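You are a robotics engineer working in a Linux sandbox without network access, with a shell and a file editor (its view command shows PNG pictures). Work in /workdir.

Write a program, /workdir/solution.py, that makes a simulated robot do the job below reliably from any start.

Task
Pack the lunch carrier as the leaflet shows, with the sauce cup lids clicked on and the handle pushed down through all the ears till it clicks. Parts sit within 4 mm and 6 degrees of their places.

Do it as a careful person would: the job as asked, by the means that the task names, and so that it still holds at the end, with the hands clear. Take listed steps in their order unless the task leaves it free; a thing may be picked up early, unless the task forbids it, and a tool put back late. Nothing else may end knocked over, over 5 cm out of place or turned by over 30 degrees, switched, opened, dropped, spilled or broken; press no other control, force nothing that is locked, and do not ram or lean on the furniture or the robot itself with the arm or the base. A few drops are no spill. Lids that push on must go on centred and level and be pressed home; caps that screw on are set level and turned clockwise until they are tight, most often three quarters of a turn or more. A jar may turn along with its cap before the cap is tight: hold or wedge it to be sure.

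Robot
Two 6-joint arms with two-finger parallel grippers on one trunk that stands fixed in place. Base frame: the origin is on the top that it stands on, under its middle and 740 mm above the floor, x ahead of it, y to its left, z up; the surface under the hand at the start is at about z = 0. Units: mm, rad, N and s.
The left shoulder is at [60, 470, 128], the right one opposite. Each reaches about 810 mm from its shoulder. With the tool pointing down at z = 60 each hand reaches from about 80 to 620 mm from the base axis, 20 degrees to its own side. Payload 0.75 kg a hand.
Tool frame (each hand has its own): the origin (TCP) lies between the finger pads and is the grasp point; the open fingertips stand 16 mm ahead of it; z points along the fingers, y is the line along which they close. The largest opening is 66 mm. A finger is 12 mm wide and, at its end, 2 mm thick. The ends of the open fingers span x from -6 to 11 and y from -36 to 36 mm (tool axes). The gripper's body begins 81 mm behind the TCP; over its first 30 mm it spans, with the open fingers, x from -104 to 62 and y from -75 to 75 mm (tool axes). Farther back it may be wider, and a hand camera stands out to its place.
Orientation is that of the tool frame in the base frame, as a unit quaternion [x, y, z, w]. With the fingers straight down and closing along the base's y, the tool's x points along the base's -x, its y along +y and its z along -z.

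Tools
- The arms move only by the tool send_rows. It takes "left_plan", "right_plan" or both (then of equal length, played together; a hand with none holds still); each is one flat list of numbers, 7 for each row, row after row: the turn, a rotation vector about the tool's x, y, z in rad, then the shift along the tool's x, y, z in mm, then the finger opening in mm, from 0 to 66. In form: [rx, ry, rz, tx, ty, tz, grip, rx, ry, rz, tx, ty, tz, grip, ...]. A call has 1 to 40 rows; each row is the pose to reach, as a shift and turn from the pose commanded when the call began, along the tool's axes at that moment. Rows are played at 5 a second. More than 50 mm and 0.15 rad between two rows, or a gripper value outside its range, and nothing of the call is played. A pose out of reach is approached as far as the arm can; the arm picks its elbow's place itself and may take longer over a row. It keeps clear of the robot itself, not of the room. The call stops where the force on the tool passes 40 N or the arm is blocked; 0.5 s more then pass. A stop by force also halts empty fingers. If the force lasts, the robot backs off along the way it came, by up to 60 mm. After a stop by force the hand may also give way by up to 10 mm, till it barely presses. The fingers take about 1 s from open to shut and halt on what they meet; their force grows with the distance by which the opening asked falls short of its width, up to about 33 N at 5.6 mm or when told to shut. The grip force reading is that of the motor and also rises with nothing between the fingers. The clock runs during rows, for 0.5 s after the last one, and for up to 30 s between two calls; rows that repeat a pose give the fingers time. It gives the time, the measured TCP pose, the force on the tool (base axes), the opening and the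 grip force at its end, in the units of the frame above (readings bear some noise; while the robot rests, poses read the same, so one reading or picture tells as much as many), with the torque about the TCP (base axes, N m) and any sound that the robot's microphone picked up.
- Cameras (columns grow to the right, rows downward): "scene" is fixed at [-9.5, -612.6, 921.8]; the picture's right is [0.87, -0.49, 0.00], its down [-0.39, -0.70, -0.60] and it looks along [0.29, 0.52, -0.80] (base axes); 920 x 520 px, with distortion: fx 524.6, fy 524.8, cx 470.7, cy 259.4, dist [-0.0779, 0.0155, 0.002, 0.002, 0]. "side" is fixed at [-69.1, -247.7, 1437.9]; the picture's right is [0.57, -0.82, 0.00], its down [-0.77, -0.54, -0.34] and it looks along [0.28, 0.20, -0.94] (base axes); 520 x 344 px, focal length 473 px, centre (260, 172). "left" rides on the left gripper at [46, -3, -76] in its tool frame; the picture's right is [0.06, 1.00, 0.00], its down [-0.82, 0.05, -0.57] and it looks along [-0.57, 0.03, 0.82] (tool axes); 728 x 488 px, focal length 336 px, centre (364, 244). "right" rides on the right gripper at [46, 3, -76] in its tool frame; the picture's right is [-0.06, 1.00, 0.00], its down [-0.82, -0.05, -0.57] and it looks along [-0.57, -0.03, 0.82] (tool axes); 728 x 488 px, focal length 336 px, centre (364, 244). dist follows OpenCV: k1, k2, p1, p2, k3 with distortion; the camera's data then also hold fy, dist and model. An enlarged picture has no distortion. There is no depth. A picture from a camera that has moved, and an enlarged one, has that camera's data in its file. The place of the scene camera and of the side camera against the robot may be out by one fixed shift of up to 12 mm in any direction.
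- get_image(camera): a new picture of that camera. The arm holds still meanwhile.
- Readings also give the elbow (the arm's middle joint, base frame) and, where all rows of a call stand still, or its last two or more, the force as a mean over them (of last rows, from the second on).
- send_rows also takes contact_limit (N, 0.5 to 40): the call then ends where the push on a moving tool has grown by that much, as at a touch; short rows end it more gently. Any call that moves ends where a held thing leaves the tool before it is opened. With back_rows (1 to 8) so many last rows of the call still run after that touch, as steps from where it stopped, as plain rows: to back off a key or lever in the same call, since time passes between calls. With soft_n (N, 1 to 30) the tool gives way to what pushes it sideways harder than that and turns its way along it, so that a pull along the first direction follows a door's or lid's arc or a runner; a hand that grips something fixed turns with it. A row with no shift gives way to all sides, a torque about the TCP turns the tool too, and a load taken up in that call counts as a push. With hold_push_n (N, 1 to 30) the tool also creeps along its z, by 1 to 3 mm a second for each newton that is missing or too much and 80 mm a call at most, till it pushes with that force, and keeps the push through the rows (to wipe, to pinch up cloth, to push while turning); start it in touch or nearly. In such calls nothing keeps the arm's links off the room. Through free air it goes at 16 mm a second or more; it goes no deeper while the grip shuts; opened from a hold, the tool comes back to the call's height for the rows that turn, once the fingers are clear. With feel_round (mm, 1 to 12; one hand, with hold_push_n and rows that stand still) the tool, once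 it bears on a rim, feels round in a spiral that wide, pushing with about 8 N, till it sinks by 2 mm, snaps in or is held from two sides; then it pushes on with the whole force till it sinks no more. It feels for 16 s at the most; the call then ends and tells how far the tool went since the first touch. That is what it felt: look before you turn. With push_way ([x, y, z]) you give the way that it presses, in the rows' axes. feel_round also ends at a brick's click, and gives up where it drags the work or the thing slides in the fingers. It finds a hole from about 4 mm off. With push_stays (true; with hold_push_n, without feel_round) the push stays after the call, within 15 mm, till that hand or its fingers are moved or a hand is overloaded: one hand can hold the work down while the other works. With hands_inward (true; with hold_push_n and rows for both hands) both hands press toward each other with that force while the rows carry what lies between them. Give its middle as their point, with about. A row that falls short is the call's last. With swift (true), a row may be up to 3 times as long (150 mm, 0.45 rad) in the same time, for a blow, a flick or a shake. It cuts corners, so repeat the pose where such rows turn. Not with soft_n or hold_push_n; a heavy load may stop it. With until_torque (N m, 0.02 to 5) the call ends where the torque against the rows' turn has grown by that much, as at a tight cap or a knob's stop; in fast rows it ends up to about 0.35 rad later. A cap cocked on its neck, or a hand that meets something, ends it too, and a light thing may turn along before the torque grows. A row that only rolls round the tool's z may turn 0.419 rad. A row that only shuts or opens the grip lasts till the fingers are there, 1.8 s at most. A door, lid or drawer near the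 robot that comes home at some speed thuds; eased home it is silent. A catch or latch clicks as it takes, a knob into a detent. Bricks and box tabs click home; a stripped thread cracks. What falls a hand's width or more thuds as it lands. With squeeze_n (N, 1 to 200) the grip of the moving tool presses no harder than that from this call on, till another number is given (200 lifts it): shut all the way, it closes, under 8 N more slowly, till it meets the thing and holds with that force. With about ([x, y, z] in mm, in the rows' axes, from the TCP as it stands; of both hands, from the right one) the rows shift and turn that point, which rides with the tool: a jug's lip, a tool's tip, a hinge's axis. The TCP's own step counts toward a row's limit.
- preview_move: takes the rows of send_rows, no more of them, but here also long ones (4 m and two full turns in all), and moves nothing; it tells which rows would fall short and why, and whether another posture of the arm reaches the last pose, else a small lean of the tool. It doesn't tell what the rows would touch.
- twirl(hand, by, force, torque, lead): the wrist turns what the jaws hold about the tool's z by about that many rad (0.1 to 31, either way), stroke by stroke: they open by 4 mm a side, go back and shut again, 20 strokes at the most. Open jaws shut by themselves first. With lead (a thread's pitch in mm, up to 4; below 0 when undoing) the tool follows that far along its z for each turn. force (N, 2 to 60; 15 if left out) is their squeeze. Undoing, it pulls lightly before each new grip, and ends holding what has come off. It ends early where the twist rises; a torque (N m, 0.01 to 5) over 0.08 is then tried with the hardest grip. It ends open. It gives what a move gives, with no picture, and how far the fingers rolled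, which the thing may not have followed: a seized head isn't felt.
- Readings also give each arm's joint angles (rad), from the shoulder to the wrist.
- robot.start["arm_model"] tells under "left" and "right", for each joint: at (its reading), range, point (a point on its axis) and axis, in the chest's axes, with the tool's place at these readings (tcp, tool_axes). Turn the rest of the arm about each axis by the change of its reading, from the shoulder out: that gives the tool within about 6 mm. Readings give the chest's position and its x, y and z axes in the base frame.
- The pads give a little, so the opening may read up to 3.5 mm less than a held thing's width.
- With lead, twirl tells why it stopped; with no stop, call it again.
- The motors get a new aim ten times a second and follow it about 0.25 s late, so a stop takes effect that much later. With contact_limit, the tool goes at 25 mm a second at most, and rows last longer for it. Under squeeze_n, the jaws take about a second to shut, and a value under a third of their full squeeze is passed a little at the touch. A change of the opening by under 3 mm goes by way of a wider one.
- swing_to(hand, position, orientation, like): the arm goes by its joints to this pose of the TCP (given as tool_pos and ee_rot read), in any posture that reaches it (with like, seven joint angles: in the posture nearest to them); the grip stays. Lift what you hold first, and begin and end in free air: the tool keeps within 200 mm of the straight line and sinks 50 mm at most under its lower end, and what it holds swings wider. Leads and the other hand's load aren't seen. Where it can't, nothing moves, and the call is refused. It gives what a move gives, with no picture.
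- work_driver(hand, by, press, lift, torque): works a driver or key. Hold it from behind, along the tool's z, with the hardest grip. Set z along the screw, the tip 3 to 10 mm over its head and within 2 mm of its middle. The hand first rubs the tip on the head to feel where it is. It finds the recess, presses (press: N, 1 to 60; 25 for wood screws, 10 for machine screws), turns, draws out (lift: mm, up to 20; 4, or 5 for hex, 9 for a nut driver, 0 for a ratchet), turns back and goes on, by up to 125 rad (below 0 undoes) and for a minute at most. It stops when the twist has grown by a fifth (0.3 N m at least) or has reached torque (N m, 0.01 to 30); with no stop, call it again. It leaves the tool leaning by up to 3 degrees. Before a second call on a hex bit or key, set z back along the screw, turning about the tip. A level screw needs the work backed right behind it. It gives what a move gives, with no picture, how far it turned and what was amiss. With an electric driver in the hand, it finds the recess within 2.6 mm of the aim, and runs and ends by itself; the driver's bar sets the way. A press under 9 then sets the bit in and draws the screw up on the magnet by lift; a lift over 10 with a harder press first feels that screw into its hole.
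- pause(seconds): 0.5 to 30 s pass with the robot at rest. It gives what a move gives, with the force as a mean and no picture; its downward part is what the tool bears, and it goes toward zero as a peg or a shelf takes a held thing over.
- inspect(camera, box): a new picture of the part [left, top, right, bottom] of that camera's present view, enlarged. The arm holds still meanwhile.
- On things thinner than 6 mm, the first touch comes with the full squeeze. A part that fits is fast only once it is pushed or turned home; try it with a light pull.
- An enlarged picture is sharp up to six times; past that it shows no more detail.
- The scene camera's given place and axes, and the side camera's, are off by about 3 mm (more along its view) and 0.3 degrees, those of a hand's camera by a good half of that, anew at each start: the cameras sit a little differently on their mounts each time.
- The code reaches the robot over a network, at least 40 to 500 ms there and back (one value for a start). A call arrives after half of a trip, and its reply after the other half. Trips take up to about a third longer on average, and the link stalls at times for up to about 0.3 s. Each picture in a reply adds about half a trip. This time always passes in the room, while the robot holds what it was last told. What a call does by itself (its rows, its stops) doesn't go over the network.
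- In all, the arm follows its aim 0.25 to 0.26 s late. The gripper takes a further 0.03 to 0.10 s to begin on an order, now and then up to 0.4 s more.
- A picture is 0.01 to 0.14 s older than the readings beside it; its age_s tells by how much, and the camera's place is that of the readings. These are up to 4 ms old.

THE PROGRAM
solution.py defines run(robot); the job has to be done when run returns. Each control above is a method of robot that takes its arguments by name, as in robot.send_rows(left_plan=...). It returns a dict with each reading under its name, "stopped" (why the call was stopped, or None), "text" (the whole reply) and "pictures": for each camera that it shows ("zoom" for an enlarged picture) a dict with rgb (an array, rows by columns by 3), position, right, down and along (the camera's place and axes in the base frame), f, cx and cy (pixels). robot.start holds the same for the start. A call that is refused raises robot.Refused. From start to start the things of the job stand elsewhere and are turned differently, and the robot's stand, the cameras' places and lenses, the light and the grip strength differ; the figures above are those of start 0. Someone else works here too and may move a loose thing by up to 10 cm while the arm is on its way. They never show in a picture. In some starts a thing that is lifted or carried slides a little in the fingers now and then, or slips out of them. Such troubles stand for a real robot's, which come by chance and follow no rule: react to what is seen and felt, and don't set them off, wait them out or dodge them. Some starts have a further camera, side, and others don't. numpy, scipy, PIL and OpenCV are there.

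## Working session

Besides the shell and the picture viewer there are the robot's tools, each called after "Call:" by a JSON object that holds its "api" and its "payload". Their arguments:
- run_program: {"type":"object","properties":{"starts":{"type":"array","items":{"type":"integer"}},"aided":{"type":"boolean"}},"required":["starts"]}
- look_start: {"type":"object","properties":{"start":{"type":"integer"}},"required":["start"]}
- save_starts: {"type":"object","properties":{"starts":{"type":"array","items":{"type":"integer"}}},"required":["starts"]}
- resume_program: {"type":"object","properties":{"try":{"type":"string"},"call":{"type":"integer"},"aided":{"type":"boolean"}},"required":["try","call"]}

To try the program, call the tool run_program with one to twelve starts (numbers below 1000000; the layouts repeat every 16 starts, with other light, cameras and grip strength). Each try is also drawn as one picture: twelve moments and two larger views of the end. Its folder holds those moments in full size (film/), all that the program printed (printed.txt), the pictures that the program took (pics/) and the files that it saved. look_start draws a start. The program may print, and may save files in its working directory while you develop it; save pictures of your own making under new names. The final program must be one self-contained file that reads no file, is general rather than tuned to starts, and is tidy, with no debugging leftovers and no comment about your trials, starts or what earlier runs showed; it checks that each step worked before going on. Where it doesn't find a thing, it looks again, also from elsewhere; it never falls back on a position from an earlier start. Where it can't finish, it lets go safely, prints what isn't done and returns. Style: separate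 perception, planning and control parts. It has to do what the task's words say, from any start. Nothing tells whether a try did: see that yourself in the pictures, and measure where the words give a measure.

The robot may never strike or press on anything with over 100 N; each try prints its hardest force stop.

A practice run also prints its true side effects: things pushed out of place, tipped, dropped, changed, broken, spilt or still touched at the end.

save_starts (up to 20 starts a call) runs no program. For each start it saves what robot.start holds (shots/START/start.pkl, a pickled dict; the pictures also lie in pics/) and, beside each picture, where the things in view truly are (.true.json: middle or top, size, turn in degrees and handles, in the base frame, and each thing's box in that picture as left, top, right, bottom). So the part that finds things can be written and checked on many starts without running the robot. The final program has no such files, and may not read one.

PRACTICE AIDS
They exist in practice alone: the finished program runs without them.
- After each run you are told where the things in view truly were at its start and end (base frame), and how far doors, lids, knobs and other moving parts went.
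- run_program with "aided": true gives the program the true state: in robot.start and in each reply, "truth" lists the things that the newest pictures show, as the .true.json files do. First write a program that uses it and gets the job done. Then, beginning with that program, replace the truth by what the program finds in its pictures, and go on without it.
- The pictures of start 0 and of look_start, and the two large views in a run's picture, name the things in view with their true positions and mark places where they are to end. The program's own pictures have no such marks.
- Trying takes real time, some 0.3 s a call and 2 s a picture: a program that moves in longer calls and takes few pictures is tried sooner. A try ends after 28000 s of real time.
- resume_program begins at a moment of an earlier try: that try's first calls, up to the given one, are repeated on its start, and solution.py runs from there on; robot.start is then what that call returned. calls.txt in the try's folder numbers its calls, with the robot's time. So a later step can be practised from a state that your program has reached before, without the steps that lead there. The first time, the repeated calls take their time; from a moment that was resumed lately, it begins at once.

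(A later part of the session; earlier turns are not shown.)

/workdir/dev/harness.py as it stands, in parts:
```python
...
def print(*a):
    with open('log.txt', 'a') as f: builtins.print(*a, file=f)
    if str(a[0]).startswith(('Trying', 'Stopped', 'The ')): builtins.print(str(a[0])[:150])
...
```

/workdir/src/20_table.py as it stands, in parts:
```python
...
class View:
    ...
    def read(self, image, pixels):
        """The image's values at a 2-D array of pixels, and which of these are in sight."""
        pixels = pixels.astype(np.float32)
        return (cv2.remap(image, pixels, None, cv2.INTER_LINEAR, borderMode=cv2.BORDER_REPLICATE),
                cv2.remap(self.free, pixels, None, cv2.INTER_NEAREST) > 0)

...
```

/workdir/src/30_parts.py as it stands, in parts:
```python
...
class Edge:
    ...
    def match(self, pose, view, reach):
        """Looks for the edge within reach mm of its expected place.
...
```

```bash
cd /workdir && cat src/35_scene.py src/40_plan.py
```

```text
def find_leaflet(views):
    """The middle of the leaflet's foot, with x pointing away from the robot, or None."""
    chart = Map(views, (480, 700, -550, 550), 0.0, 4.0)
    pale, (x, y), best = chart.tone("pale"), chart.offsets(210), (0.35, None)
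    for turn in np.radians(np.arange(-24, 25, 3)):
        beyond = np.where(abs(y * np.cos(turn) - x * np.sin(turn)) < 205, x * np.cos(turn) + y * np.sin(turn), 99)
        score = chart.mean(pale, abs(beyond - 12) < 12, 0.8) - chart.mean(pale, abs(beyond + 12) < 12, 0.5)
        if score.max() > best[0]:
            best = score.max(), Pose.flat(chart.grid.reshape(-1, 3)[score.argmax()], turn)
    return best[1]


def find_bare_places(views):
    """Points of the table with no dish or other pale thing round them."""
    chart = Map(views, WORK_AREA, 0.0, 4.0)
    bare = (chart.ring(chart.tone("pale"), 0, 45) < 0.15) & (chart.ring(chart.seen, 0, 45, 1.0) > 0.9)
    return chart.grid[::3, ::3][bare[::3, ::3]].astype(float)


class Part:
    """A thing of the job: where it belongs, and where it stands or how it sits in a hand.

    It is packed from when it enters the carrier, even if it is still held.
    After a fall it may be upset, which is the shape that it then shows."""

    def __init__(self, name, shape, base=None, seat=(0, 0, 0), turn=0.0, packed_shape=None, tin=None):
        self.name, self.shapes = name, (shape, packed_shape or shape)
        self.base, self.seat, self.tin = base, Pose.flat(seat, turn), tin
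        self.pose = self.grip = self.arm = self.cover = self.upset = None
        self.packed = self.clicked = self.askew = False
        self.lean, self.tried_grasps, self.tries = None, [], 0

    @property
    def shape(self):
        return self.upset or self.shapes[self.packed]

    @property
    def place(self):
        """Where it belongs; a lid that has clicked takes its cup along to the cup's place."""
        if self.base is None:
            return self.seat
        return (self.base.place if self.clicked and self.tin else self.base.pose) @ self.seat

    def sits(self, slack):
        """Whether it is in its place; a slack of 1 allows as much as the task does."""
        if self.cover and (self.cover.clicked or self.cover.packed and not self.cover.grip):
            return True
        if not self.packed or self.grip or self.askew or self.shape.clicks and not self.clicked:
            return False
        turn = 0.0 if self.shape.round else abs(wrap(self.pose.yaw - self.place.yaw, np.pi))
        return not self.base or gap(self.pose, self.place) < 4 * slack and np.degrees(turn) < (6 if self.tin else 3) * slack

    @property
    def done(self):
        given_up = self.tries >= 5 and self.packed and not self.grip and self.clicked == self.shape.clicks
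        return given_up or self.sits(0.9 if self.tries >= 3 or self.cover and self.cover.tries else 0.7)

    def sight(self, views):
        return [view.into(self.tin) for view in views] if self.packed and self.tin else views

    def refit(self, views, guess=None, least=0.45):
        """Refines the pose of the standing part; tells how well the pictures show it there, 0 if not."""
        spread = (4, 4, 1e-3, 1e-4, 1e-4, 1e-4 if self.shape.round else 0.06)
        guess = self.shape.rest(guess or self.pose, views)
        pose, share, covariance = self.shape.fit(guess, self.sight(views), spread)
        if share < least or covariance[0, 0] + covariance[1, 1] > 1.5 ** 2:
            return 0.0
        before = (self.pose or pose).yaw
        self.pose = Pose.flat(pose.p, before + (0 if self.shape.round else wrap(pose.yaw - before, np.pi)))
        return share

    def refit_grip(self, views):
        """Refines how the part sits in the hand, from pictures told in the tool's frame."""
        best, shape = (0.35, None), self.shapes[self.packed or isinstance(self.shape, Handle)]
        for doubt, reaches, cost in ((0.1, (1.5, 1.5), 0.0), (1, (5, 2.5, 1.5), 0.04), (3, (14, 8, 5, 2.5, 1.5), 0.12)):
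            if best[0] < 0.9 - cost:
                grip, share, _ = fit_outline(shape, self.grip, views, np.multiply(doubt, shape.play_in_hand), reaches)
                if share - cost > best[0]:
                    best = share - cost, grip
        self.grip = best[1] or self.grip
        return best[1] is not None

    def find_legs(self, views):
        """Finds how the whole handle sits in the hand, from pictures told in the tool's frame."""
        top, whole = self.shapes
        grip = fit_outline(top, self.grip, views, (4, 4, 4, 1e-3, 1e-3, 1e-3), (8, 4, 2))[0]
        grip, share, _ = fit_outline(whole, whole.swing(grip, views), views, (3, 3, 3, 0.03, 0.03, 0.03), (2.5, 1.5, 1))
        if share < 0.45:
            raise Trouble("the legs of the handle are not to be seen")
        self.grip = grip


class Scene:
    """All the parts, as the leaflet arranges them, and what else stands on the table."""

    def __init__(self):
        on_top = UP * Tin.PITCH
        teal = Part("teal tin", Tin("teal"), seat=(220, 0, 0))
        cream = Part("cream tin", Tin("pale"), teal, on_top)
        yellow = Part("yellow tin", Tin("yellow", divided=False), cream, on_top)
        cups = [Part("sauce cup", Cup(), teal, (0, y, Tin.FLOOR), np.pi / 2, PackedCup(), teal) for y in (28.3, -28.3)]
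        for cup in cups:
            cup.cover = Part("sauce cup lid", CupLid(), cup, UP * CupLid.SEAT, tin=teal)
        cup_lids = [cup.cover for cup in cups]
        rolls = [Part("spring roll", Roll(), cream, (0, y, Tin.FLOOR), 0.0, PackedRoll(), cream) for y in (24, -24)]
        self.lid = Part("tin lid", TinLid(), yellow, on_top)
        self.handle = Part("carrier handle", Handle(), yellow, UP * Handle.SEAT - 2 * on_top, 0.0, WholeHandle())
        self.tins = [teal, cream, yellow]
        self.in_order = [teal, *cups, *cup_lids, cream, *rolls, yellow, self.lid, self.handle]
        self.parts = [teal, yellow, cream, self.handle, self.lid, *cup_lids, *cups, *rolls]
        self.leaflet = self.holder = self.bare = None

    @property
    def top(self):
        """The highest tin of the carrier."""
        return self.tins[max(sum(tin.packed and not tin.grip for tin in self.tins) - 1, 0)]

    @property
    def crown(self):
        """The carrier's highest tin, or its lid once that is on."""
        return self.lid if self.lid.packed and not self.lid.grip else self.top

    @property
    def work_level(self):
        return self.top.pose if self.top.packed and not self.top.grip else self.top.seat

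    def to_do(self):
        return [part for part in self.in_order[self.in_order.index(self.crown):] if not part.done]

    def doubtful(self):
        return [part for part in self.in_order if part.packed and not part.sits(1.0)]

    def missing(self):
        return [part for part in self.parts if part.pose is None]

    def columns(self, without=()):
        """Upright cylinders round all that stands on the table, as rows of x, y, top and radius."""
        bodies = [(part.pose, part.shape.columns()) for part in self.parts
                  if part.pose and not part.grip and part not in without]
        if self.holder:
            bodies.append((self.holder, np.array([[x, y, 50, 21] for x in np.linspace(-75, 75, 9) for y in (-18, 18)])))
        return np.vstack([np.zeros((0, 4))] + [np.c_[pose @ rows[:, :3], rows[:, 3]] for pose, rows in bodies])

    def search(self, part, views, area=WORK_AREA):
        """Looks for the part in an area, leaving out the places of other parts."""
        shape, views = part.shape, part.sight(views)
        others = self.columns([other for other in self.parts if other is part or part.packed and other.name != part.name])
        for _, pose in candidates(shape, views, area, part.pose.p[2] if part.packed else shape.foot):
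            if (np.hypot(*(others[:, :2] - pose.p[:2]).T) < others[:, 3] + 8).any() and part is not self.handle:
                continue
            if part.pose is None and part in self.tins and shape.likeness(pose, views) < 0.12:
                continue
            pose = shape.fit(pose, views, (5, 5, 0.1, 1e-4, 1e-4, 0.1), (8.0, 4.0))[0]
            share = part.refit(views, shape.turn(pose, views))
            if share:
                return share
        return 0.0

    def search_fallen(self, part, views):
        """Looks for the part in each of the ways in which it may lie upset."""
        found = [(0.0, None, None)]
        for upset in UPSETS.get(type(part.shapes[0]), ()):
            part.pose, part.upset = None, upset
            found.append((self.search(part, views), part.pose, upset))
        _, part.pose, part.upset = max(found, key=lambda one: one[0])

    def follow(self, part, views):
        """Finds the part again, at its place or as far off as somebody may have moved it."""
        (x, y), reach = part.pose.p[:2], 35 if part.packed and part.tin else 140
        area = (x - reach, x + reach, y - reach, y + reach)
        return part.refit(views) or not part.upset and self.search(part, views, area)

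    def find(self, part, views):
        """Like follow, but a part that is not seen counts as missing."""
        if not self.follow(part, views):
            if not any(other.base is part and other.packed for other in self.parts) and not part.clicked:
                part.pose, part.packed = None, False
            raise Trouble(f"the {part.name} is not to be seen")

    def refresh(self, views):
        for part in self.parts:
            if part.pose and not part.packed and not part.grip:
                self.follow(part, views)

    def survey(self, views):
        self.leaflet = self.leaflet or find_leaflet(views[4:])
        self.bare = find_bare_places(views)
        self.refresh(views)
        for part in self.missing():
            part.upset = None
            if not self.search(part, views) and part.arm:
                self.search_fallen(part, views)
        if self.handle.pose and not self.handle.grip and not self.handle.packed:
            self.holder = self.handle.pose.raised(-Handle.foot)

    def follow_carrier(self, views):
        """Finds the carrier again; all that sits in it has moved along."""
        crown = self.crown
        before = crown.pose
        self.find(crown, views)
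        for part in self.in_order:
            if part.packed and not part.grip and part is not crown and (part.tin is crown or not crown.askew):
                part.pose = crown.pose @ before.inv @ part.pose

    def check_carrier(self, views):
        """Goes over the carrier and all that lies open in it, where a missing part may lie too."""
        for part in self.missing():
            if self.crown in (part.base, part.tin):
                part.pose, part.packed = part.place, True
                if not self.follow(part, views) or gap(part.pose, part.place) > 35:
                    part.pose, part.packed = None, False
        crown = self.crown
        pose = fit_outline(crown.shape, crown.pose, views, (3, 3, 3, 0.05, 0.05, 0.05), (8, 5, 2.5, 1.5))[0]
        crown.askew = bool(crown.base) and pose.tilt > 0.03 and pose.p[2] > crown.pose.p[2] + 0.7
        self.follow_carrier(views)
        for part in self.in_order:
            if part.packed and part.tin is crown and not (part.cover and part.cover.packed) and not crown.askew:
                self.find(part, views)
                if part.clicked:
                    part.base.pose = part.pose @ part.seat.inv

    def check_handle(self, views):
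        """Notes whether the handle stands at its full depth."""
        handle = self.handle
        pose, share, _ = fit_outline(handle.shape, handle.place, views, (2, 2, 3, 0.02, 0.02, 0.02))
        handle.pose, handle.askew = handle.place, share < 0.3 or pose.p[2] > handle.place.p[2] + 4

# ======================================================================================
# Planning
# ======================================================================================

class Grasp:
    """How a kind of part is held: the tool's pose in the part's frame, and the fingers' figures.

    A lean is a pair of turns about the fingertips, round the tool's x and y. An upset part is taken
    with one of the leans and is the right way up, or falls so, at the lean called righting."""

    PAD_MIDDLE = 2.5
    SOME = (0, -0.25, 0.25, -0.47, 0.47)

    def __init__(self, tips, width, opening, weight, release=7.0, squeeze=200.0, leans=((0,), SOME), righting=None):
        self.tips, self.width, self.widest, self.weight = np.array(tips, float), width, opening, weight
        self.release, self.squeeze, self.righting = release, squeeze, righting
        self.leans = [(x, y) for x in leans[0] for y in leans[1]]

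    def tool(self, lean=None):
        x, y = lean or self.leans[0]
        return pointing(self.tips, 0.0) @ Pose(R=rot((x, 0, 0)) @ rot((0, y, 0))) @ Pose((-self.PAD_MIDDLE, 0, -TIP))

    def opening(self, lean=None):
        """How far the fingers open for it; a hand that leans otherwise than usual is short of room."""
        return self.width + 6 if lean else self.widest

    def fits(self, width):
        """Whether fingers that halt at this width hold the part."""
        return max(self.width - 6, 0.5) < width < self.width + 3


def grasp_of(part):
    shape, cramped = part.upset or part.shapes[0], part.packed
    if isinstance(shape, LyingCup):
        return Grasp((-2, 0, 15), 43, 62, 0.4, 18, 12, (Grasp.SOME, (0.55, 0.25, 0)), righting=(0, -1.0))
    if isinstance(shape, UpturnedCup):
        return Grasp((-4, 0, 11), 43, 62, 0.4, 6, 12, ((0,), (0.55,)), righting=(0, -1.0))
    if isinstance(shape, RollOnEdge):
        return Grasp((0, 0, 16.5), 30, 37, 0.3, 4, 12, ((0.75,), (0,)), righting=(-0.8, 0))
    if isinstance(shape, Tin) and shape.divided:
        return Grasp((0, 0, 26), 2, 10, 2.0, 8) if cramped else Grasp((0, 0, 22), 2, 20, 2.0, 14)
    if isinstance(shape, Tin):
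        return Grasp((0, Tin.RIM, 33), 3, 18, 2.5, 12)
    if isinstance(shape, Cup):
        return Grasp((0, 0, 22), 43, 52 if cramped else 62, 0.4, squeeze=7)
    if isinstance(shape, CupLid):
        return Grasp((0, 0, 4.5), 50, 58 if cramped else 66, 0.1)
    if isinstance(shape, Roll) and cramped:
        return Grasp((0, 0, 16.5), 30, 34, 0.3, 4, 7)
    if isinstance(shape, Roll):
        return Grasp((0, 0, 12.5), 30, 42, 0.3, 4, 12, (Grasp.SOME, Grasp.SOME))
    if isinstance(shape, TinLid):
        return Grasp((0, 0, 19), 24, 50, 1.0, 20)
    lean = 0.6 * part.arm.outward
    return Grasp((0, 13 * np.sin(lean), shape.level - 13 * np.cos(lean)), 18, 50, 1.2, 25, leans=((-lean,), (0,)))


def hand_points(opening):
    """Points on the gripper's body and fingers in the tool frame."""
    rails = max(44 + opening / 2, 62)
    widths = {-106: 30, -78: 30, -50: 45, -26: rails, 0: rails, 28: rails, 45: 45, 65: 20}
    body = [(x, y, z) for x, half in widths.items() for y in np.linspace(-half, half, 6) for z in (-78, -110, -145)]
    return np.vstack([body, *finger_points(opening)])


class Planner:
    """Chooses grasps, places and ways that keep the arms clear of everything."""

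    ENOUGH, PADDING, TOUCH = 25.0, 4.0, 1000.0
    # Poses of the left hand, mirrored for the right: place, heading of the camera, lean and its heading.
    SURVEY = [((300, 330, 280), 90, 0, 0), ((340, 300, 290), 0, 12, 0), ((130, 240, 290), 0, 12, 90),
              ((280, 165, 290), -90, 0, 0), ((380, 150, 290), -165, 22, -45)]
    SURVEY_SHIFTS = [(0, 0, 0), (30, 60, -35), (-25, 110, -20)]

    def __init__(self, scene, arms):
        self.scene, self.arms, self.surveys = scene, arms, 0
        feet = [(*arm.chain.shoulder[:2], top, radius) for arm in arms for top, radius in ((18, 115), (170, 82))]
        self.fixed = np.array([(0, 0, 2000, MAST[2]), (0, 0, 90, 55), *feet], float)

    def room(self, points, without=()):
        """How far each point is from the nearest obstacle."""
        columns = np.vstack([self.fixed, self.scene.columns(without)])
        beside = np.linalg.norm(points[:, None, :2] - columns[:, :2], axis=-1) - columns[:, 3]
        room = np.maximum(beside, points[:, 2:] - columns[:, 2]).min(1)
        if self.scene.leaflet:
            x, y, z = (self.scene.leaflet.inv @ points).T
            room = np.minimum(room, np.max([abs(y) - 240, z - 270, 0.45 * z - 0.89 * x], 0))
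        return room

    def clearance(self, arm, q, opening, without=(), floor=-np.inf):
        """The least room round the hand, the forearm and what the hand holds."""
        tool, (elbow, wrist) = arm.model.tool(q), arm.chain.frames(q)[1][[2, 4]]
        points = tool @ np.vstack([hand_points(opening)] + ([arm.held.grip @ arm.held.shape.hull()] if arm.held else []))
        return min(self.room(points, without).min(), points[:, 2].min() - floor,
                   self.room(np.linspace(wrist, elbow, 8)[:5], without).min() - 40)

    def merit(self, arm, pose, opening, without=()):
        """How safely the arm takes a pose; far below zero if it would touch something."""
        q = arm.model.joints(pose)
        if q is None:
            return -np.inf
        room = self.clearance(arm, q, opening, without)
        return (min(room, 35) - self.TOUCH * (room < -self.PADDING) - 2 * abs(q[5])
                - 100 * max(0.3 - arm.chain.margin(q), 0) - 50 * (arm.model.joints(pose.raised(75)) is None))

    def face(self, arm, part):
        """Turns the part's frame, as far as its symmetry allows, to where it is best gripped.

        The part is given a lean only where the hand does not get at it in the usual way."""
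        part.lean = None
        if part.packed:
            return
        grasp = grasp_of(part)
        frames = [part.pose.turned(turn) for turn in part.shape.like_turns()]

        def way(frame, lean):
            tool = frame @ grasp.tool(lean)
            failures = sum(np.linalg.norm(tool.twist_to(other) * (1, 1, 1, 60, 60, 60)) < 12 for other in part.tried_grasps)
            unusual = np.linalg.norm(grasp.tool().twist_to(grasp.tool(lean))[3:])
            return self.merit(arm, tool, grasp.opening(lean), [part]) - 100 * unusual - 10 * failures ** 2, frame, lean

        ways = [way(frame, None) for frame in frames]
        if max(merit for merit, _, _ in ways) < -self.TOUCH / 2 or len(part.tried_grasps) > 1:
            ways += [way(frame, lean) for frame in frames for lean in grasp.leans[1:]]
        merit, part.pose, part.lean = max(ways, key=lambda way: way[0])
        if merit < -self.TOUCH / 2:
            part.pose = None
            raise Trouble(f"the {arm.side} hand does not get at the {part.name}")

    def turn_seat(self, arm, height):
        """Turns the held part's place, as far as its symmetry allows, to where the arm reaches it best."""
        part = arm.held
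        turns = np.radians(np.arange(0, 360, 30 if part is self.scene.lid else 180))
        poses = [part.place.turned(turn).raised(height) @ part.grip.inv for turn in turns]
        part.seat = part.seat.turned(turns[np.argmax([self.merit(arm, pose, arm.width) for pose in poses])])

    def arm_for(self, part):
        if part.packed:
            return part.arm
        return min(self.arms, key=lambda arm: np.hypot(*(part.pose.p - arm.chain.shoulder)[:2]))

    def survey_poses(self):
        """Poses for both hands from which they see the table, other ones at each call."""
        shift = self.SURVEY_SHIFTS[self.surveys % len(self.SURVEY_SHIFTS)]
        self.surveys += 1
        return [[pointing(np.add(place, shift) * (1, arm.outward, 1), *np.radians(angles) * (arm.outward, 1, arm.outward))
                 for arm in self.arms] for place, *angles in self.SURVEY]

    def over_work(self, arm):
        """A pose from which the hand's camera sees into the carrier."""
        over = pointing(self.scene.work_level.p, arm.pose.yaw + np.pi) @ Pose((20, 0, 0))
        return next((pose for pose in map(over.raised, range(190, 90, -15)) if arm.model.joints(pose) is not None), arm.pose)

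    def overlook(self, arm, part):
        """A pose above the grasp from which the hand's camera sees the whole part."""
        grasp = part.pose @ grasp_of(part).tool(part.lean)
        over = Pose(np.r_[part.pose.p[:2], grasp.p[2]], grasp.R) @ Pose((0.35 * part.shape.radius, 0, 0))
        poses = map(over.raised if part is self.scene.handle else over.backed, np.arange(45 + 2 * part.shape.radius, 40, -15.0))
        return next((pose for pose in poses if arm.model.joints(pose) is not None), grasp.raised(50))

    def lookout(self, arm):
        """A pose out of the other arm's way from which the hand's camera sees the work."""
        place = self.scene.work_level.p * (1, 1, 0.8) + (10, 345 * arm.outward, 255)
        return pointing(place, -arm.outward * np.pi / 2, 0.26)

    def side_lookouts(self, arm):
        """Poses from which the hand's camera sees the handle over the carrier; the last faces its broad side."""
        carrier, poses = self.scene.tins[0].pose, {}
        for turn in np.arange(-0.45, 1.0, 0.1):
            side = carrier.yaw + np.pi / 2 * np.sign(arm.outward * np.cos(carrier.yaw)) + arm.outward * turn
            pose = pointing(carrier.p + 320 * heading(side) + 320 * UP, side + np.pi, 0.5)
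            q = arm.model.joints(pose.raised(15))
            if q is not None and self.clearance(arm, q, OPEN) > self.ENOUGH and turn < min(poses, default=1) + 1.2:
                poses[turn] = pose
        if not poses:
            raise Trouble(f"the {arm.side} hand finds no view of the handle")
        return [poses[turn] for turn in (max(poses), min(poses), min(poses, key=lambda turn: abs(turn - 0.17)))]

    def is_free(self, spot):
        return self.room(spot.p[None] - 99 * UP)[0] > Tin.radius + 10

    def work_spot(self, tin):
        """A free place for the carrier that both arms reach well, turned for the arm that sets the handle."""
        places = level_grid((150, 340, -110, 90), 0, 5.0).reshape(-1, 3)
        setter = self.arm_for(self.scene.handle)
        cost = 4 * np.maximum(Tin.radius + 45 - self.room(places + 5 * UP - 99 * UP, [tin]), 0)
        cost += 0.1 * np.linalg.norm(places - tin.pose.p, axis=1) + 2 * np.maximum(200 - np.linalg.norm(places, axis=1), 0)
        for arm in self.arms:
            far = np.linalg.norm((places - arm.chain.shoulder)[:, :2], axis=1)
            cost += 0.05 * np.maximum(far - 480, 0) ** 2
        place = places[cost.argmin()]
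        return Pose.flat(place, np.arctan2(*(place - setter.chain.shoulder)[1::-1]) - np.pi / 2)

    def resting_place(self, arm):
        """A pose on the table at which to let go of the held part, so that it can be taken in the usual way."""
        part, grasp, attitude = arm.held, grasp_of(arm.held), Pose()
        if not part.upset and not part.lean and part.pose.p[2] < part.shape.foot + 5:
            return part.pose
        if part.upset:
            attitude = grasp.tool(grasp.righting) @ part.grip
            attitude = attitude.raised(2.5 - (attitude @ part.shape.BODY)[:, 2].min())

        def merit(frame):
            tools = (pointing(grasp.tips + TIP * UP, 0.0), attitude @ part.grip.inv)
            return min(self.merit(arm, frame @ tool, OPEN) for tool in tools)

        places = self.scene.bare[self.room(self.scene.bare - 99 * UP) > part.shape.radius + 30]
        for place in sorted(places, key=lambda place: np.linalg.norm(place - part.pose.p)):
            frame = max((Pose.flat(place, part.pose.yaw + turn) for turn in np.arange(0, 6.2, 0.785)), key=merit)
            if merit(frame) > 20:
                return frame @ attitude
        return part.pose

    def route(self, arm, goal):
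        """Legs of joint angles that lead to the goal: up and in, across, then out and down."""
        end = arm.model.joints(goal)
        if end is None:
            raise Trouble(f"the {arm.side} arm does not reach that far")
        start, opening = arm.pose, max(arm.width, arm.opening)
        enough = min([self.ENOUGH] + [self.clearance(arm, q, opening, floor=0) - 3 for q in (arm.q, end)])

        def drawn_in(pose, height, reach):
            out = (pose.p - arm.chain.shoulder) * (1, 1, 0)
            return Pose(pose.p - unit(out) * max(np.linalg.norm(out) - reach, 0), pose.R).raised(max(height - pose.p[2], 0))

        def length(stops):
            return np.linalg.norm(np.diff([pose.p for pose in (start, *stops, goal)], axis=0), axis=1).sum()

        lowest, best = min(start.p[2], goal.p[2]), (-np.inf, None)
        ways = [(drawn_in(start, height, reach), drawn_in(goal, height, reach))
                for height in np.arange(lowest, max(lowest, 380) + 1, 35) for reach in (999, 430, 340, 250)]
        for first, second in sorted(ways, key=length):
            if arm.model.joints(first) is None or arm.model.joints(second) is None:
                continue
            up, down = arm.line(first), arm.line(second, end)[::-1] + [end]
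            across = list(np.linspace(up[-1], down[0], 3 + int(abs((down[0] - up[-1]) * (20, 20, 15, 8, 8, 5)).max())))
            room = min(self.clearance(arm, q, opening, floor=0) for q in up + across + down)
            if room > best[0]:
                best = room, [up, across, down]
            if room >= enough:
                break
        if best[0] < min(enough, 5):
            raise Trouble(f"the {arm.side} arm finds no clear way")
        return best[1]
```

```bash
cd /workdir && cat src/50_control.py
```

```text
# ======================================================================================
# Control
# ======================================================================================

class Arm:
    """Moves one soft arm to true poses, allowing for its joints' sag and friction."""

    STIFFNESS = np.array([43.0, 265.0, 227.0, 78.0, 37.0, 10.0])
    FINEST = np.array([0.6, 0.8, 0.8, 1.2, 1.2, 2.5]) / 1000

    def __init__(self, robot, side):
        self.robot, self.side = robot, side
        start = robot.start
        self.chain = Chain(start["arm_model"][side], np.array(start["chest position"]))
        self.outward = np.sign(self.chain.shoulder[1])
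        self.opening, self.load, self.heard = OPEN, 0.0, ""
        self.held = self.partner = self.view = None
        self.surprise = np.zeros((3, 6))
        self.take(start)
        self.model = Calibration(self.chain, self.chain.tool(self.q).inv @ View(start["pictures"][side]).pose)
        self.aim = self.q - self._lag(self.q, np.zeros(6, int))

    def take(self, reply):
        """Joins the pose and joint readings of a reply into one set of joint angles."""
        q = np.array(reply[self.side + "_joint angles"])[Chain.JOINTS]
        read = Pose(reply[self.side + "_tool_pos"], Rotation.from_quat(reply[self.side + "_ee_rot"]).as_matrix())
        tool, J = self.chain.jacobian(q)
        gain = J.T / np.r_[[0.1] * 3, [0.001] * 3] ** 2
        self.q = q + np.linalg.solve(gain @ J + np.eye(6) / 0.0006 ** 2, gain @ tool.twist_to(read))
        self.width = reply[self.side + "_width"]

    @property
    def pose(self):
        return self.model.tool(self.q)

    @property
    def goal(self):
        """The pose at which the held part is in its place."""
        return self.held.place @ self.held.grip.inv

    @property
    def limbs(self):
        """Clouds of points round the upper arm, the forearm and the hand."""
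        shoulder, elbow, wrist = self.chain.frames(self.q)[1][[1, 2, 4]]
        return rod(shoulder, elbow, 42), rod(elbow, wrist, 45), np.vstack([wrist, self.pose @ hand_points(self.width)])

    @property
    def heard_click(self):
        return "snap" in self.heard or "click" in self.heard

    @property
    def heard_slip(self):
        return "left the tool" in self.heard

    def _give(self, q, newtons, point=(0, 0, 0)):
        """How far the joints give way under a downward force at a point of the tool."""
        tool, points, axes = self.chain.frames(q)
        return newtons * (axes * np.cross(UP, tool @ point - points)).sum(1) / 1000 / self.STIFFNESS

    def _lag(self, q, way):
        """Where the joints come to rest against their aim after moving this way (-1, 0 or 1 each)."""
        friction = np.array([5.0, 4.5 + 1.3 * abs(self.chain.weight_torques(q)[1]), 7.5, 3.0, 4.0, 5.0]) / 1000
        sag = np.array([0, 1, 1, 0, 0, 0]) * (0.004 + friction)
        return sag - way * friction + self._give(q, self.load) + self.surprise[way, np.arange(6)]

    def aims_along(self, legs, pace=1.0):
        """Aims that lead smoothly along legs (lists of joint angles), and the way each joint goes last."""
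        aims, last, lag, way = [], self.q, self.q - self.aim, np.zeros(6, int)
        for number, leg in enumerate(legs):
            path = np.array([last, *leg])
            tools = [self.chain.tool(q) for q in path]
            twists = [a.twist_to(b) for a, b in zip(tools, tools[1:])]
            run = np.cumsum([0] + [1e-6 + max(np.linalg.norm(t[:3]), 320 * np.linalg.norm(t[3:])) for t in twists])
            if run[-1] < 1 and (aims or number < len(legs) - 1):
                continue
            count = int(max(4 + np.sqrt(run[-1]) / pace, 2 + run[-1] / 26))
            moving = np.ptp(path, axis=0) > self.FINEST
            for share in np.sin(np.linspace(0, np.pi / 2, count + 1)[1:]) ** 2:
                q = np.where(moving, [np.interp(share * run[-1], run, angles) for angles in path.T], last)
                way = np.where(moving, np.sign(q - last), way).astype(int)
                lag = lag + 0.4 * moving * (self._lag(q, way) - lag)
                aims.append(q - lag)
                last = q
        return aims, way

    def adapt(self, goal, way, before):
        """Learns from where a free move ended."""
        miss = (self.q - goal) * (way != 0)
        stuck = (way != 0) & ((self.q - before) * way < 0.3 * abs(goal - before))
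        miss = np.clip(0.35 * miss - 0.001 * way * stuck, -0.004, 0.004)
        self.surprise += 0.4 * miss
        self.surprise[way, np.arange(6)] += 0.6 * miss
        self.surprise = np.clip(self.surprise, -0.025, 0.025)

    def rows(self, aims):
        origin = self.chain.tool(self.aim).inv
        steps = [origin @ self.chain.tool(aim) for aim in aims]
        return [float(v) for step in steps for v in (*rotvec(step.R), *step.p, self.opening)]

    def stopped_at(self, aims):
        """The aim that holds after a stop: the one on the way that lies nearest to the tool."""
        tool = self.chain.tool(self.q - self._lag(self.q, np.zeros(6, int)))
        on_the_way = np.vstack([np.linspace(a, b, 12) for a, b in zip([self.aim, *aims], aims)])
        return min(on_the_way, key=lambda aim: np.linalg.norm(self.chain.tool(aim).twist_to(tool) * (1, 1, 1, 50, 50, 50)))

    def line(self, goal, start=None):
        """Joint angles along the straight way to a pose."""
        path = [self.q if start is None else start]
        start = self.model.tool(path[0])
        twist = start.twist_to(goal)
        count = 1 + int(max(np.linalg.norm(twist[:3]) / 15, np.linalg.norm(twist[3:]) / 0.12))
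        for i in range(count):
            path.append(self.model.joints(start.moved(twist * (i + 1) / count), path[-1]))
            if path[-1] is None:
                raise Trouble(f"the {self.side} arm does not reach that far")
        return path[1:]

    def go(self, *goals, pace=1.0, free=True):
        """Moves in straight lines through poses; free tells that nothing is touched."""
        legs = [self.line(goals[0])]
        for goal in goals[1:]:
            legs.append(self.line(goal, legs[-1][-1]))
        follow({self: legs}, pace, free)

    def miss(self, goal, point=(0, 0, 0)):
        """How far a point of the tool is from where it would be at the goal."""
        return self.pose @ point - goal @ point

    def aside(self, goal):
        """How far the tool, or the foot of what it holds, is beside where it would be at the goal."""
        points = self.held.grip @ self.held.shape.feet() if self.held else np.zeros((1, 3))
        return np.hypot(*self.miss(goal, points)[:, :2].T).max()

    def settle(self, goal, within=0.8, tries=6):
        """Comes down to a pose, again and again till it ends near enough."""
        for _ in range(tries):
            self.go(*([goal] if self.miss(goal)[2] > 5 else [goal.raised(9), goal]))
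            if self.aside(goal) < within:
                return

    def sink_to(self, goal):
        """Goes straight down to the height of a pose, touching what is in the way."""
        self.go(self.pose.raised(-self.miss(goal)[2]), free=False)

    def lower(self, goal):
        """Sinks toward the height of a pose in short steps, till something is in the way."""
        height = self.miss(goal)[2]
        for left in np.linspace(height, 0, 2 + int(abs(height) / 10))[1:]:
            self.sink_to(goal.raised(left))
            if self.miss(goal)[2] > left + 4:
                return

    def press(self, newtons, point=(0, 0, 0)):
        """Presses down harder by so much with a point of the tool."""
        give = self._give(self.q, newtons, point)
        play({self: [self.aim + give * share for share in (*np.linspace(0, 1, 4 + int(abs(newtons) / 3))[1:], 1)]})

    def grip(self, opening, squeeze=200.0):
        self.opening = min(opening, OPEN)
        play({self: [self.aim] * 2}, squeeze_n=squeeze)

    def withdraw(self, opening):
        """Opens the fingers that far and draws them back; they open fully in the next move."""
        self.load = 0.0
        self.grip(opening)
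        self.go(self.pose.backed(45))
        self.opening = OPEN

    def look(self, table):
        """A picture of the hand's camera with its true pose, which also refines the calibration."""
        reply = self.robot.pause(seconds=0.5)
        self.take(reply)
        self.partner.take(reply)
        view = self._view(self.robot.get_image(camera=self.side)["pictures"][self.side])
        covariance = table.register(view, self.model.expect_camera(self.q)[1])
        if covariance is not None:
            self.model.learn(self.q, view.pose, covariance)
        view.pose = self.pose @ self.model.mount()
        if view.wood is None:
            view.wood = table.wood
        self.view = view
        return view

    def look_closely(self, points):
        """An enlarged picture of what lies at these points."""
        box = self.view.within(self.view.pose @ (self.pose @ self.model.mount()).inv).box_around(points)
        return self._view(self.robot.inspect(camera=self.side, box=box)["pictures"]["zoom"])

    def _view(self, picture):
        view = View(picture)
        view.pose, view.wood = self.pose @ self.model.mount(), self.view and self.view.wood
        view.hide_fingers(self.pose, self.width)
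        return view


def play(aims, **options):
    """Plays rows for one or both arms together; aims maps each arm to its list."""
    length = max(len(own) for own in aims.values())
    first = next(iter(aims))
    for start in range(0, length, 40):
        part = {arm: (own + own[-1:] * (length - len(own)))[start:start + 40] for arm, own in aims.items()}
        reply = first.robot.send_rows(**{arm.side + "_plan": arm.rows(own) for arm, own in part.items()}, **options)
        stopped = reply["stopped"] or "out of reach" in reply["text"] and "a pose is out of reach"
        for arm in (first, first.partner):
            arm.take(reply)
        for arm, own in part.items():
            arm.aim = arm.q if "now the measured one" in reply["text"] else arm.stopped_at(own) if stopped else own[-1]
            arm.heard += reply["text"]
        if stopped:
            raise Trouble(stopped)


def follow(legs, pace=1.0, free=True):
    """Leads one or both arms along their ways; legs maps each arm to its lists of joint angles."""
    plans = {arm: (arm.q, *arm.aims_along(own, pace)) for arm, own in legs.items()}
    play({arm: aims for arm, (_, aims, _) in plans.items()})
    if free:
        for arm, (before, _, way) in plans.items():
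            arm.adapt(legs[arm][-1][-1], way, before)
```

```bash
cd /workdir && cat src/60_job.py
```

```text
# ======================================================================================
# The job
# ======================================================================================

class Job:
    """Packs the carrier part by part, and repeats what did not work."""

    MOST_TROUBLES = 14

    def __init__(self, robot):
        self.robot = robot
        self.arms = left, right = Arm(robot, "left"), Arm(robot, "right")
        left.partner, right.partner = right, left
        self.scene = Scene()
        self.planner = Planner(self.scene, self.arms)
        self.whole_scene = View(robot.start["pictures"]["scene"])
        self.table = None
        self.troubles, self.troubled = 0, False

    def work(self):
        while self.scene.to_do() or self.troubled:
            self.advance()
        self.stand_clear()

    def advance(self):
        """Takes the next step."""
        try:
            if self.troubled:
                self.recover()
                self.troubled = False
            elif self.scene.missing():
                self.survey()
            else:
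                self.pack(self.scene.to_do()[0])
        except (Trouble, self.robot.Refused) as trouble:
            self.troubles, self.troubled = self.troubles + 1, True
            if self.troubles > self.MOST_TROUBLES:
                raise
            print(f"Trying again: {trouble}")

    def recover(self):
        """Frees the hands, and looks at the carrier if a hand was near it; the handle is kept for another try."""
        for arm in self.arms:
            self.check_hold(arm)
            if arm.held and self.scene.to_do() == [arm.held] and not self.scene.missing():
                continue
            self.free_hand(arm)
            if self.scene.top.packed and gap(arm.pose, self.scene.top.pose) < 130:
                self.look_over_work(arm)

    def stand_clear(self):
        for action in (self.check_hold, self.free_hand, self.stand_by):
            for arm in self.arms:
                try:
                    action(arm)
                except (Trouble, self.robot.Refused) as trouble:
                    print(f"The {arm.side} hand may not be clear: {trouble}")

    # Looking

    def scene_view(self, points):
        view = View(self.robot.inspect(camera="scene", box=self.whole_scene.box_around(points))["pictures"]["zoom"])
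        if self.table:
            view.pose, view.wood = self.table.camera, self.table.wood
        for body in (rod(*MAST), *self.arms[0].limbs, *self.arms[1].limbs):
            view.hide(body)
        return view

    def survey(self):
        """Looks over the whole table, each time from other places."""
        views = [self.scene_view([(x, y + side, 0) for x in (30, 600) for side in (-150, 150)])
                 for y in (-420, -140, 140, 420)]
        if self.table is None:
            self.table = Table(views)
            self.whole_scene.pose = self.table.camera
        views += [arm.look(self.table) for arm in self.arms]
        for poses in self.planner.survey_poses():
            follow({arm: self.planner.route(arm, pose) for arm, pose in zip(self.arms, poses)}, pace=1.5)
            views += [arm.look(self.table) for arm in self.arms]
        self.scene.survey(views)
        if self.scene.missing() and self.scene.top.packed:
            self.look_over_work(self.arms[self.troubles % 2])
        if self.scene.missing():
            raise Trouble("not to be seen: " + ", ".join(part.name for part in self.scene.missing()))

    def look_at_work(self, arm):
        """Pictures of the carrier from the working hand and from the other one.

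        They tell how a held part sits in the hand, and are given with that part blanked out."""
        part, top = arm.held, self.scene.top
        around = self.scene.work_level @ rod(10 * UP, 65 * UP, 85)
        if part:
            around = np.vstack([around, arm.pose @ part.grip @ (1.15 * part.shape.hull())])
        views = [arm.look(self.table), arm.partner.look_closely(around)]
        views[1].hide_fingers(arm.pose, arm.width)
        if part:
            telling = views[1:] if part is self.scene.handle else views
            if not part.refit_grip([view.within(arm.pose) for view in part.sight(telling)]) and part.tries < 2:
                raise Trouble(f"the {part.name} is not to be seen in the hand")
            for view in views:
                view.hide(arm.pose @ part.grip @ part.shape.hull())
        return views

    def look_over_work(self, arm):
        """Checks the carrier with an empty hand."""
        self.stand_by(arm.partner)
        if self.scene.handle.packed:
            self.scene.check_handle(self.look_at_work(arm)[1:])
        else:
            self.travel(arm, self.planner.over_work(arm))
            self.scene.check_carrier(self.look_at_work(arm))

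    def measure_handle(self, arm):
        """Has the other hand look at the held handle and the carrier from three sides."""
        handle, views = arm.held, []
        around = np.vstack([arm.pose @ handle.grip @ (1.1 * handle.shape.hull()), self.scene.lid.pose @ self.scene.lid.shape.hull()])
        for pose in self.planner.side_lookouts(arm.partner):
            self.travel(arm.partner, pose)
            arm.partner.look(self.table)
            views.append(arm.partner.look_closely(np.vstack([around, around - 15 * UP])))
            views[-1].hide_fingers(arm.pose, arm.width)
        handle.find_legs([view.within(arm.pose) for view in views])
        self.scene.follow_carrier(views)

    # Moving

    def travel(self, arm, goal):
        follow({arm: self.planner.route(arm, goal)}, pace=0.9 if arm.held else 1.7)

    def stand_by(self, arm):
        """Takes the hand out of the way, to where it watches the work."""
        lookout = self.planner.lookout(arm)
        if self.table and np.linalg.norm(arm.miss(lookout, (-100, 0, 0))) > 30:
            self.travel(arm, lookout)
            arm.look(self.table)

    def approach(self, arm, part):
        """Brings the hand close over the part, following it if it has been moved."""
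        grasp = grasp_of(part)
        for _ in range(4):
            self.planner.face(arm, part)
            before = part.pose
            part.tried_grasps.append(before @ grasp.tool(part.lean))
            self.travel(arm, self.planner.overlook(arm, part))
            views = [arm.look(self.table)]
            self.scene.find(part, views)
            if gap(before, part.pose) < 10 and abs(wrap(before.yaw - part.pose.yaw)) < 0.2:
                arm.go((part.pose @ grasp.tool(part.lean)).backed(part.shape.height - grasp.tips[2] + 25), pace=1.7)
                views.append(arm.look(self.table))
                if part.refit(views[1:], least=0.3) and part.refit(views, least=0.3):
                    return
        raise Trouble(f"the {part.name} does not stay where it is seen")

    def take_hold(self, part):
        """Closes the nearer hand on the part."""
        arm = part.arm = self.planner.arm_for(part)
        self.stand_by(arm.partner)
        self.approach(arm, part)
        grasp = grasp_of(part)
        goal = part.pose @ grasp.tool(part.lean)
        arm.grip(grasp.opening(part.lean))
        arm.settle(goal.backed(part.shape.height - grasp.tips[2] + 5), 1.0 if arm.opening < grasp.width + 10 else 2.0)
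        arm.go(goal)
        for _ in range(3):
            if 1.5 < abs(arm.miss(goal)[2]) < 6:
                arm.go(goal.backed(9), goal)
        if arm.miss(goal)[2] >= 6:
            raise Trouble(f"the fingers do not get round the {part.name}")
        arm.grip(0.0, grasp.squeeze)
        if not grasp.fits(arm.width):
            raise Trouble(f"the fingers did not close on the {part.name}")
        part.tried_grasps.clear()
        if type(part.shape) is Roll and not part.lean and arm.width < grasp.width - 3:
            part.upset = RollOnEdge()
            raise Trouble(f"the {part.name} stands on its edge")
        seen, part.grip = arm.pose.inv @ part.pose, goal.inv @ part.pose
        part.grip.p[::2] = seen.p[::2]
        arm.held, arm.load, arm.heard = part, grasp.weight, ""

    def carry(self, arm, height):
        """Carries the held part over its place, turned as it suits the arm."""
        if arm.aside(arm.goal) < 25:
            arm.go(arm.pose.raised(height - arm.miss(arm.goal)[2]), arm.goal.raised(height))
        else:
            arm.go(arm.pose.raised(75 if arm.held is self.scene.handle else 55))
            self.planner.turn_seat(arm, height)
            self.travel(arm, arm.goal.raised(height))

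    def bring(self, arm, height):
        """Carries the held part over its place, and makes sure that all is ready for it."""
        part = arm.held
        self.carry(arm, height)
        part.clicked |= part.shape.clicks and arm.heard_click
        views = self.look_at_work(arm)
        if part.base:
            self.scene.follow_carrier(views)
            if part.base.cover is part and not part.clicked:
                self.scene.find(part.base, views)
        else:
            self.scene.refresh([arm.partner.look(self.table), views[0]])
        if self.scene.to_do()[0] is not part or not part.base and not self.planner.is_free(part.place):
            part.packed = part.clicked
            raise Trouble(f"the place of the {part.name} is not ready")
        part.packed = True

    def home_in(self, arm, height, within):
        """Holds the part close over its place, till a fresh look agrees."""
        for slack in (0.4, 0.6, 1.0, 1.5):
            arm.settle(arm.goal.raised(height), within)
            self.look_at_work(arm)
            if arm.aside(arm.goal) < within + slack:
                return
        raise Trouble(f"the {arm.held.name} does not come over its place")

    def press_home(self, arm, most):
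        """Presses the held part down, no harder than it takes to click; tells whether it did."""
        part, pressed = arm.held, 0
        while not arm.heard_click and pressed < most:
            arm.press(4, part.grip.p)
            pressed += 4
        if pressed:
            arm.press(-pressed, part.grip.p)
        part.clicked |= arm.heard_click
        return part.clicked

    def let_go(self, arm):
        part, pose, opening = arm.held, arm.pose @ arm.held.grip, arm.width + grasp_of(arm.held).release
        level = part.place.p[2] if part.packed else part.shape.foot
        part.pose = Pose.flat(np.r_[pose.p[:2], level], pose.yaw)
        part.grip = part.upset = arm.held = None
        arm.withdraw(opening)

    def check_hold(self, arm):
        """Notes what has become of the held part after a step was broken off."""
        part = arm.held
        if part:
            part.clicked |= part.shape.clicks and arm.heard_click
            if arm.heard_slip or not grasp_of(part).fits(arm.width):
                part.grip = part.upset = arm.held = None
                part.pose = part.place if part.packed else None

    def free_hand(self, arm):
        """Sets down what the hand still holds, and takes the fingers out of the way."""
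        part = arm.held
        if part:
            if not part.packed:
                part.pose = self.planner.resting_place(arm)
                self.travel(arm, (part.pose @ part.grip.inv).raised(65))
                arm.settle((part.pose @ part.grip.inv).raised(48), 1.5)
            arm.lower((part.place if part.packed else part.pose) @ part.grip.inv)
            self.let_go(arm)
        elif arm.opening < OPEN or self.planner.clearance(arm, arm.q, OPEN) < 10:
            arm.withdraw(max(arm.opening, arm.width + 6))

    # The steps

    def pack(self, part):
        """Packs one part; one that is upset or stands too cramped is first set down elsewhere."""
        if part is self.scene.tins[0]:
            part.seat = self.planner.work_spot(part)
        if not part.grip:
            self.take_hold(part)
        if part.lean or part.upset:
            part.arm.go(part.arm.pose.backed(30))
            return self.free_hand(part.arm)
        part.tries += 1
        ways = {Cup: self.put_in, Roll: self.put_in, CupLid: self.click_on, Handle: self.push_in}
        ways.get(type(part.shapes[0]), self.stack)(part.arm)
        self.let_go(part.arm)
        self.look_over_work(part.arm)

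    def stack(self, arm):
        part = arm.held
        self.bring(arm, 35 if part is self.scene.lid else 60)
        self.home_in(arm, 10, 1.0 if part.base else 4.0)
        arm.sink_to(arm.goal.raised(-3))

    def put_in(self, arm):
        """Sets a part into a tin, or lets it go just above the floor where the fingers have no room."""
        part = arm.held
        self.bring(arm, 65)
        arm.settle(arm.goal.raised(48), 2.0)
        tips = (part.tin.pose.inv @ arm.goal @ (0, 0, TIP))[2]
        height = 0.0 if part.shape.round else Tin.DIVIDER - 5 - tips
        self.home_in(arm, height + 9, 1.0)
        arm.sink_to(arm.goal.raised(height))

    def click_on(self, arm):
        """Presses a lid on its cup; then shifts both to the cup's place if they have strayed."""
        lid = arm.held
        for force in (12, 16, 20, 24):
            if not lid.clicked:
                self.bring(arm, 55)
            if lid.clicked:
                return self.put_in(arm)
            arm.settle(arm.goal.raised(26), 2.0)
            self.home_in(arm, 12, 0.8)
            arm.sink_to(arm.goal.raised(-1))
            if self.press_home(arm, force if arm.miss(arm.goal)[2] < 5 else 0):
                break
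        else:
            lid.packed = False
            raise Trouble(f"the {lid.name} does not click")
        for _ in range(3):
            if arm.aside(arm.goal) > 1.6:
                arm.settle(arm.goal.raised(7), 0.9)
                arm.sink_to(arm.goal.raised(0.5))

    def push_in(self, arm):
        """Leads the handle's legs down through the ears, tin by tin, till they click."""
        handle = arm.held
        first, *others = [tin.pose.p[2] + Tin.EAR - handle.place.p[2] for tin in reversed(self.scene.tins)]
        if not handle.clicked:
            self.carry(arm, first + 28)
            self.measure_handle(arm)
            self.home_in(arm, first + 17, 0.9)
            if not self.passes(arm, first):
                arm.go(arm.pose.raised(25))
                raise Trouble(f"the {handle.name} does not go into the ears")
            handle.packed = True
            for height in others:
                self.thread(arm, height)
            arm.go(arm.goal, free=False)
        if not self.press_home(arm, 28):
            raise Trouble(f"the {handle.name} does not click")

    def passes(self, arm, height):
        """Lowers the handle's tips; tells whether they pass the ears at this height above its place."""
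        arm.sink_to(arm.goal.raised(height - 10))
        return arm.miss(arm.goal)[2] < height - 6

    def thread(self, arm, height):
        """Gets the handle's tips through a lower pair of ears, trying to both sides."""
        for attempt, shift in enumerate((0, 1, -1, 2, -2)):
            goal = arm.held.place @ Pose((shift, 0, height)) @ arm.held.grip.inv
            arm.go(*([goal.raised(24)] if attempt else []), goal.raised(13), free=False)
            if self.passes(arm, height):
                return
        raise Trouble("the handle does not go through the ears")


def run(robot):
    job = Job(robot)
    try:
        job.work()
    except Exception as trouble:
        job.stand_clear()
        print(f"Stopped: {trouble}. Not done: " + ", ".join(part.name for part in job.scene.to_do()) + ".")
    for part in job.scene.doubtful():
        print(f"The {part.name} may not sit right.")
```

```bash
cd /workdir && cat src/*.py > /tmp/final.py && awk 'length>120{print NR": "length}' /tmp/final.py | wc -l; awk 'length>120{print NR": "$0}' /tmp/final.py; python3 -m pyflakes /tmp/final.py 2>&1 | head; python3 -m pycodestyle --max-line-length=130 /tmp/final.py 2>&1 | head
python3 - <<'E'
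import ast,re,collections
s=open('/tmp/final.py').read()
t=ast.parse(s)
# unused locals
for f in ast.walk(t):
    if isinstance(f,ast.FunctionDef):
        st={n.id for n in ast.walk(f) if isinstance(n,ast.Name) and isinstance(n.ctx,ast.Store)}
        ld={n.id for n in ast.walk(f) if isinstance(n,ast.Name) and isinstance(n.ctx,ast.Load)}
        args={a.arg for a in f.args.args}
        u=(st|args)-ld-{'_','self'}
        if u: print(f.name,f.lineno,u)
words=collections.Counter(re.findall(r'[A-Za-z_]\w*',s))
for n in ast.walk(t):
    if isinstance(n,(ast.FunctionDef,ast.ClassDef)) and words[n.name]<2: print('unused def',n.name)
    if isinstance(n,ast.Attribute) and isinstance(n.ctx,ast.Store) and words[n.attr]<2: print('unused attr',n.attr)
    if isinstance(n,ast.Name) and isinstance(n.ctx,ast.Store) and words[n.id]<2: print('unused name',n.id)
L=s.split('\n')
for i,l in enumerate(L):
    if re.match(r'(def|class) ',l) and not (L[i-1]=='' and (L[i-2]=='' or L[i-2].startswith('# ==')) and L[i-3]!=''): print('blank',i+1,l)
    if l.startswith('# ====') and L[i+1].startswith('# ') and not (L[i-1]=='' and L[i-2]=='' and L[i-3]!=''): print('blank hdr',i+1,L[i+1])
E
```

```text
14
657:         total, seen = (cv2.filter2D(a, -1, kernel, borderType=cv2.BORDER_CONSTANT) for a in (image * self.seen, self.seen))
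756:         bars = [[(68.6, -8, self.EAR), (68.6, 8, self.EAR)]] + [[(62.5, y, self.EAR), (66.5, y, self.EAR)] for y in (-10.2, 10.2)]
817:                 patches.append((view.pose.p, unit(points[seen] - view.pose.p), unit(values[seen] - values[seen].mean())))
1061:         return not self.base or gap(self.pose, self.place) < 4 * slack and np.degrees(turn) < (6 if self.tin else 3) * slack
1157:         others = self.columns([other for other in self.parts if other is part or part.packed and other.name != part.name])
1330:         points = tool @ np.vstack([hand_points(opening)] + ([arm.held.grip @ arm.held.shape.hull()] if arm.held else []))
1355:             failures = sum(np.linalg.norm(tool.twist_to(other) * (1, 1, 1, 60, 60, 60)) < 12 for other in part.tried_grasps)
1383:         return [[pointing(np.add(place, shift) * (1, arm.outward, 1), *np.radians(angles) * (arm.outward, 1, arm.outward))
1389:         return next((pose for pose in map(over.raised, range(190, 90, -15)) if arm.model.joints(pose) is not None), arm.pose)
1395:         poses = map(over.raised if part is self.scene.handle else over.backed, np.arange(45 + 2 * part.shape.radius, 40, -15.0))
1424:         cost += 0.1 * np.linalg.norm(places - tin.pose.p, axis=1) + 2 * np.maximum(200 - np.linalg.norm(places, axis=1), 0)
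1461:             return Pose(pose.p - unit(out) * max(np.linalg.norm(out) - reach, 0), pose.R).raised(max(height - pose.p[2], 0))
1587:         return min(on_the_way, key=lambda aim: np.linalg.norm(self.chain.tool(aim).twist_to(tool) * (1, 1, 1, 50, 50, 50)))
1820:         around = np.vstack([arm.pose @ handle.grip @ (1.1 * handle.shape.hull()), self.scene.lid.pose @ self.scene.lid.shape.hull()])
python3.13: No module named pyflakes
python3.13: No module named pycodestyle
turn 720 {'views'}
rest 723 {'views'}
outline 873 {'eye'}
outline 882 {'eye'}
outline 908 {'eye'}
look_at_work 1790 {'top'}
unused def __matmul__
blank hdr 509 # Perception: the parts
blank hdr 1238 # Planning
```

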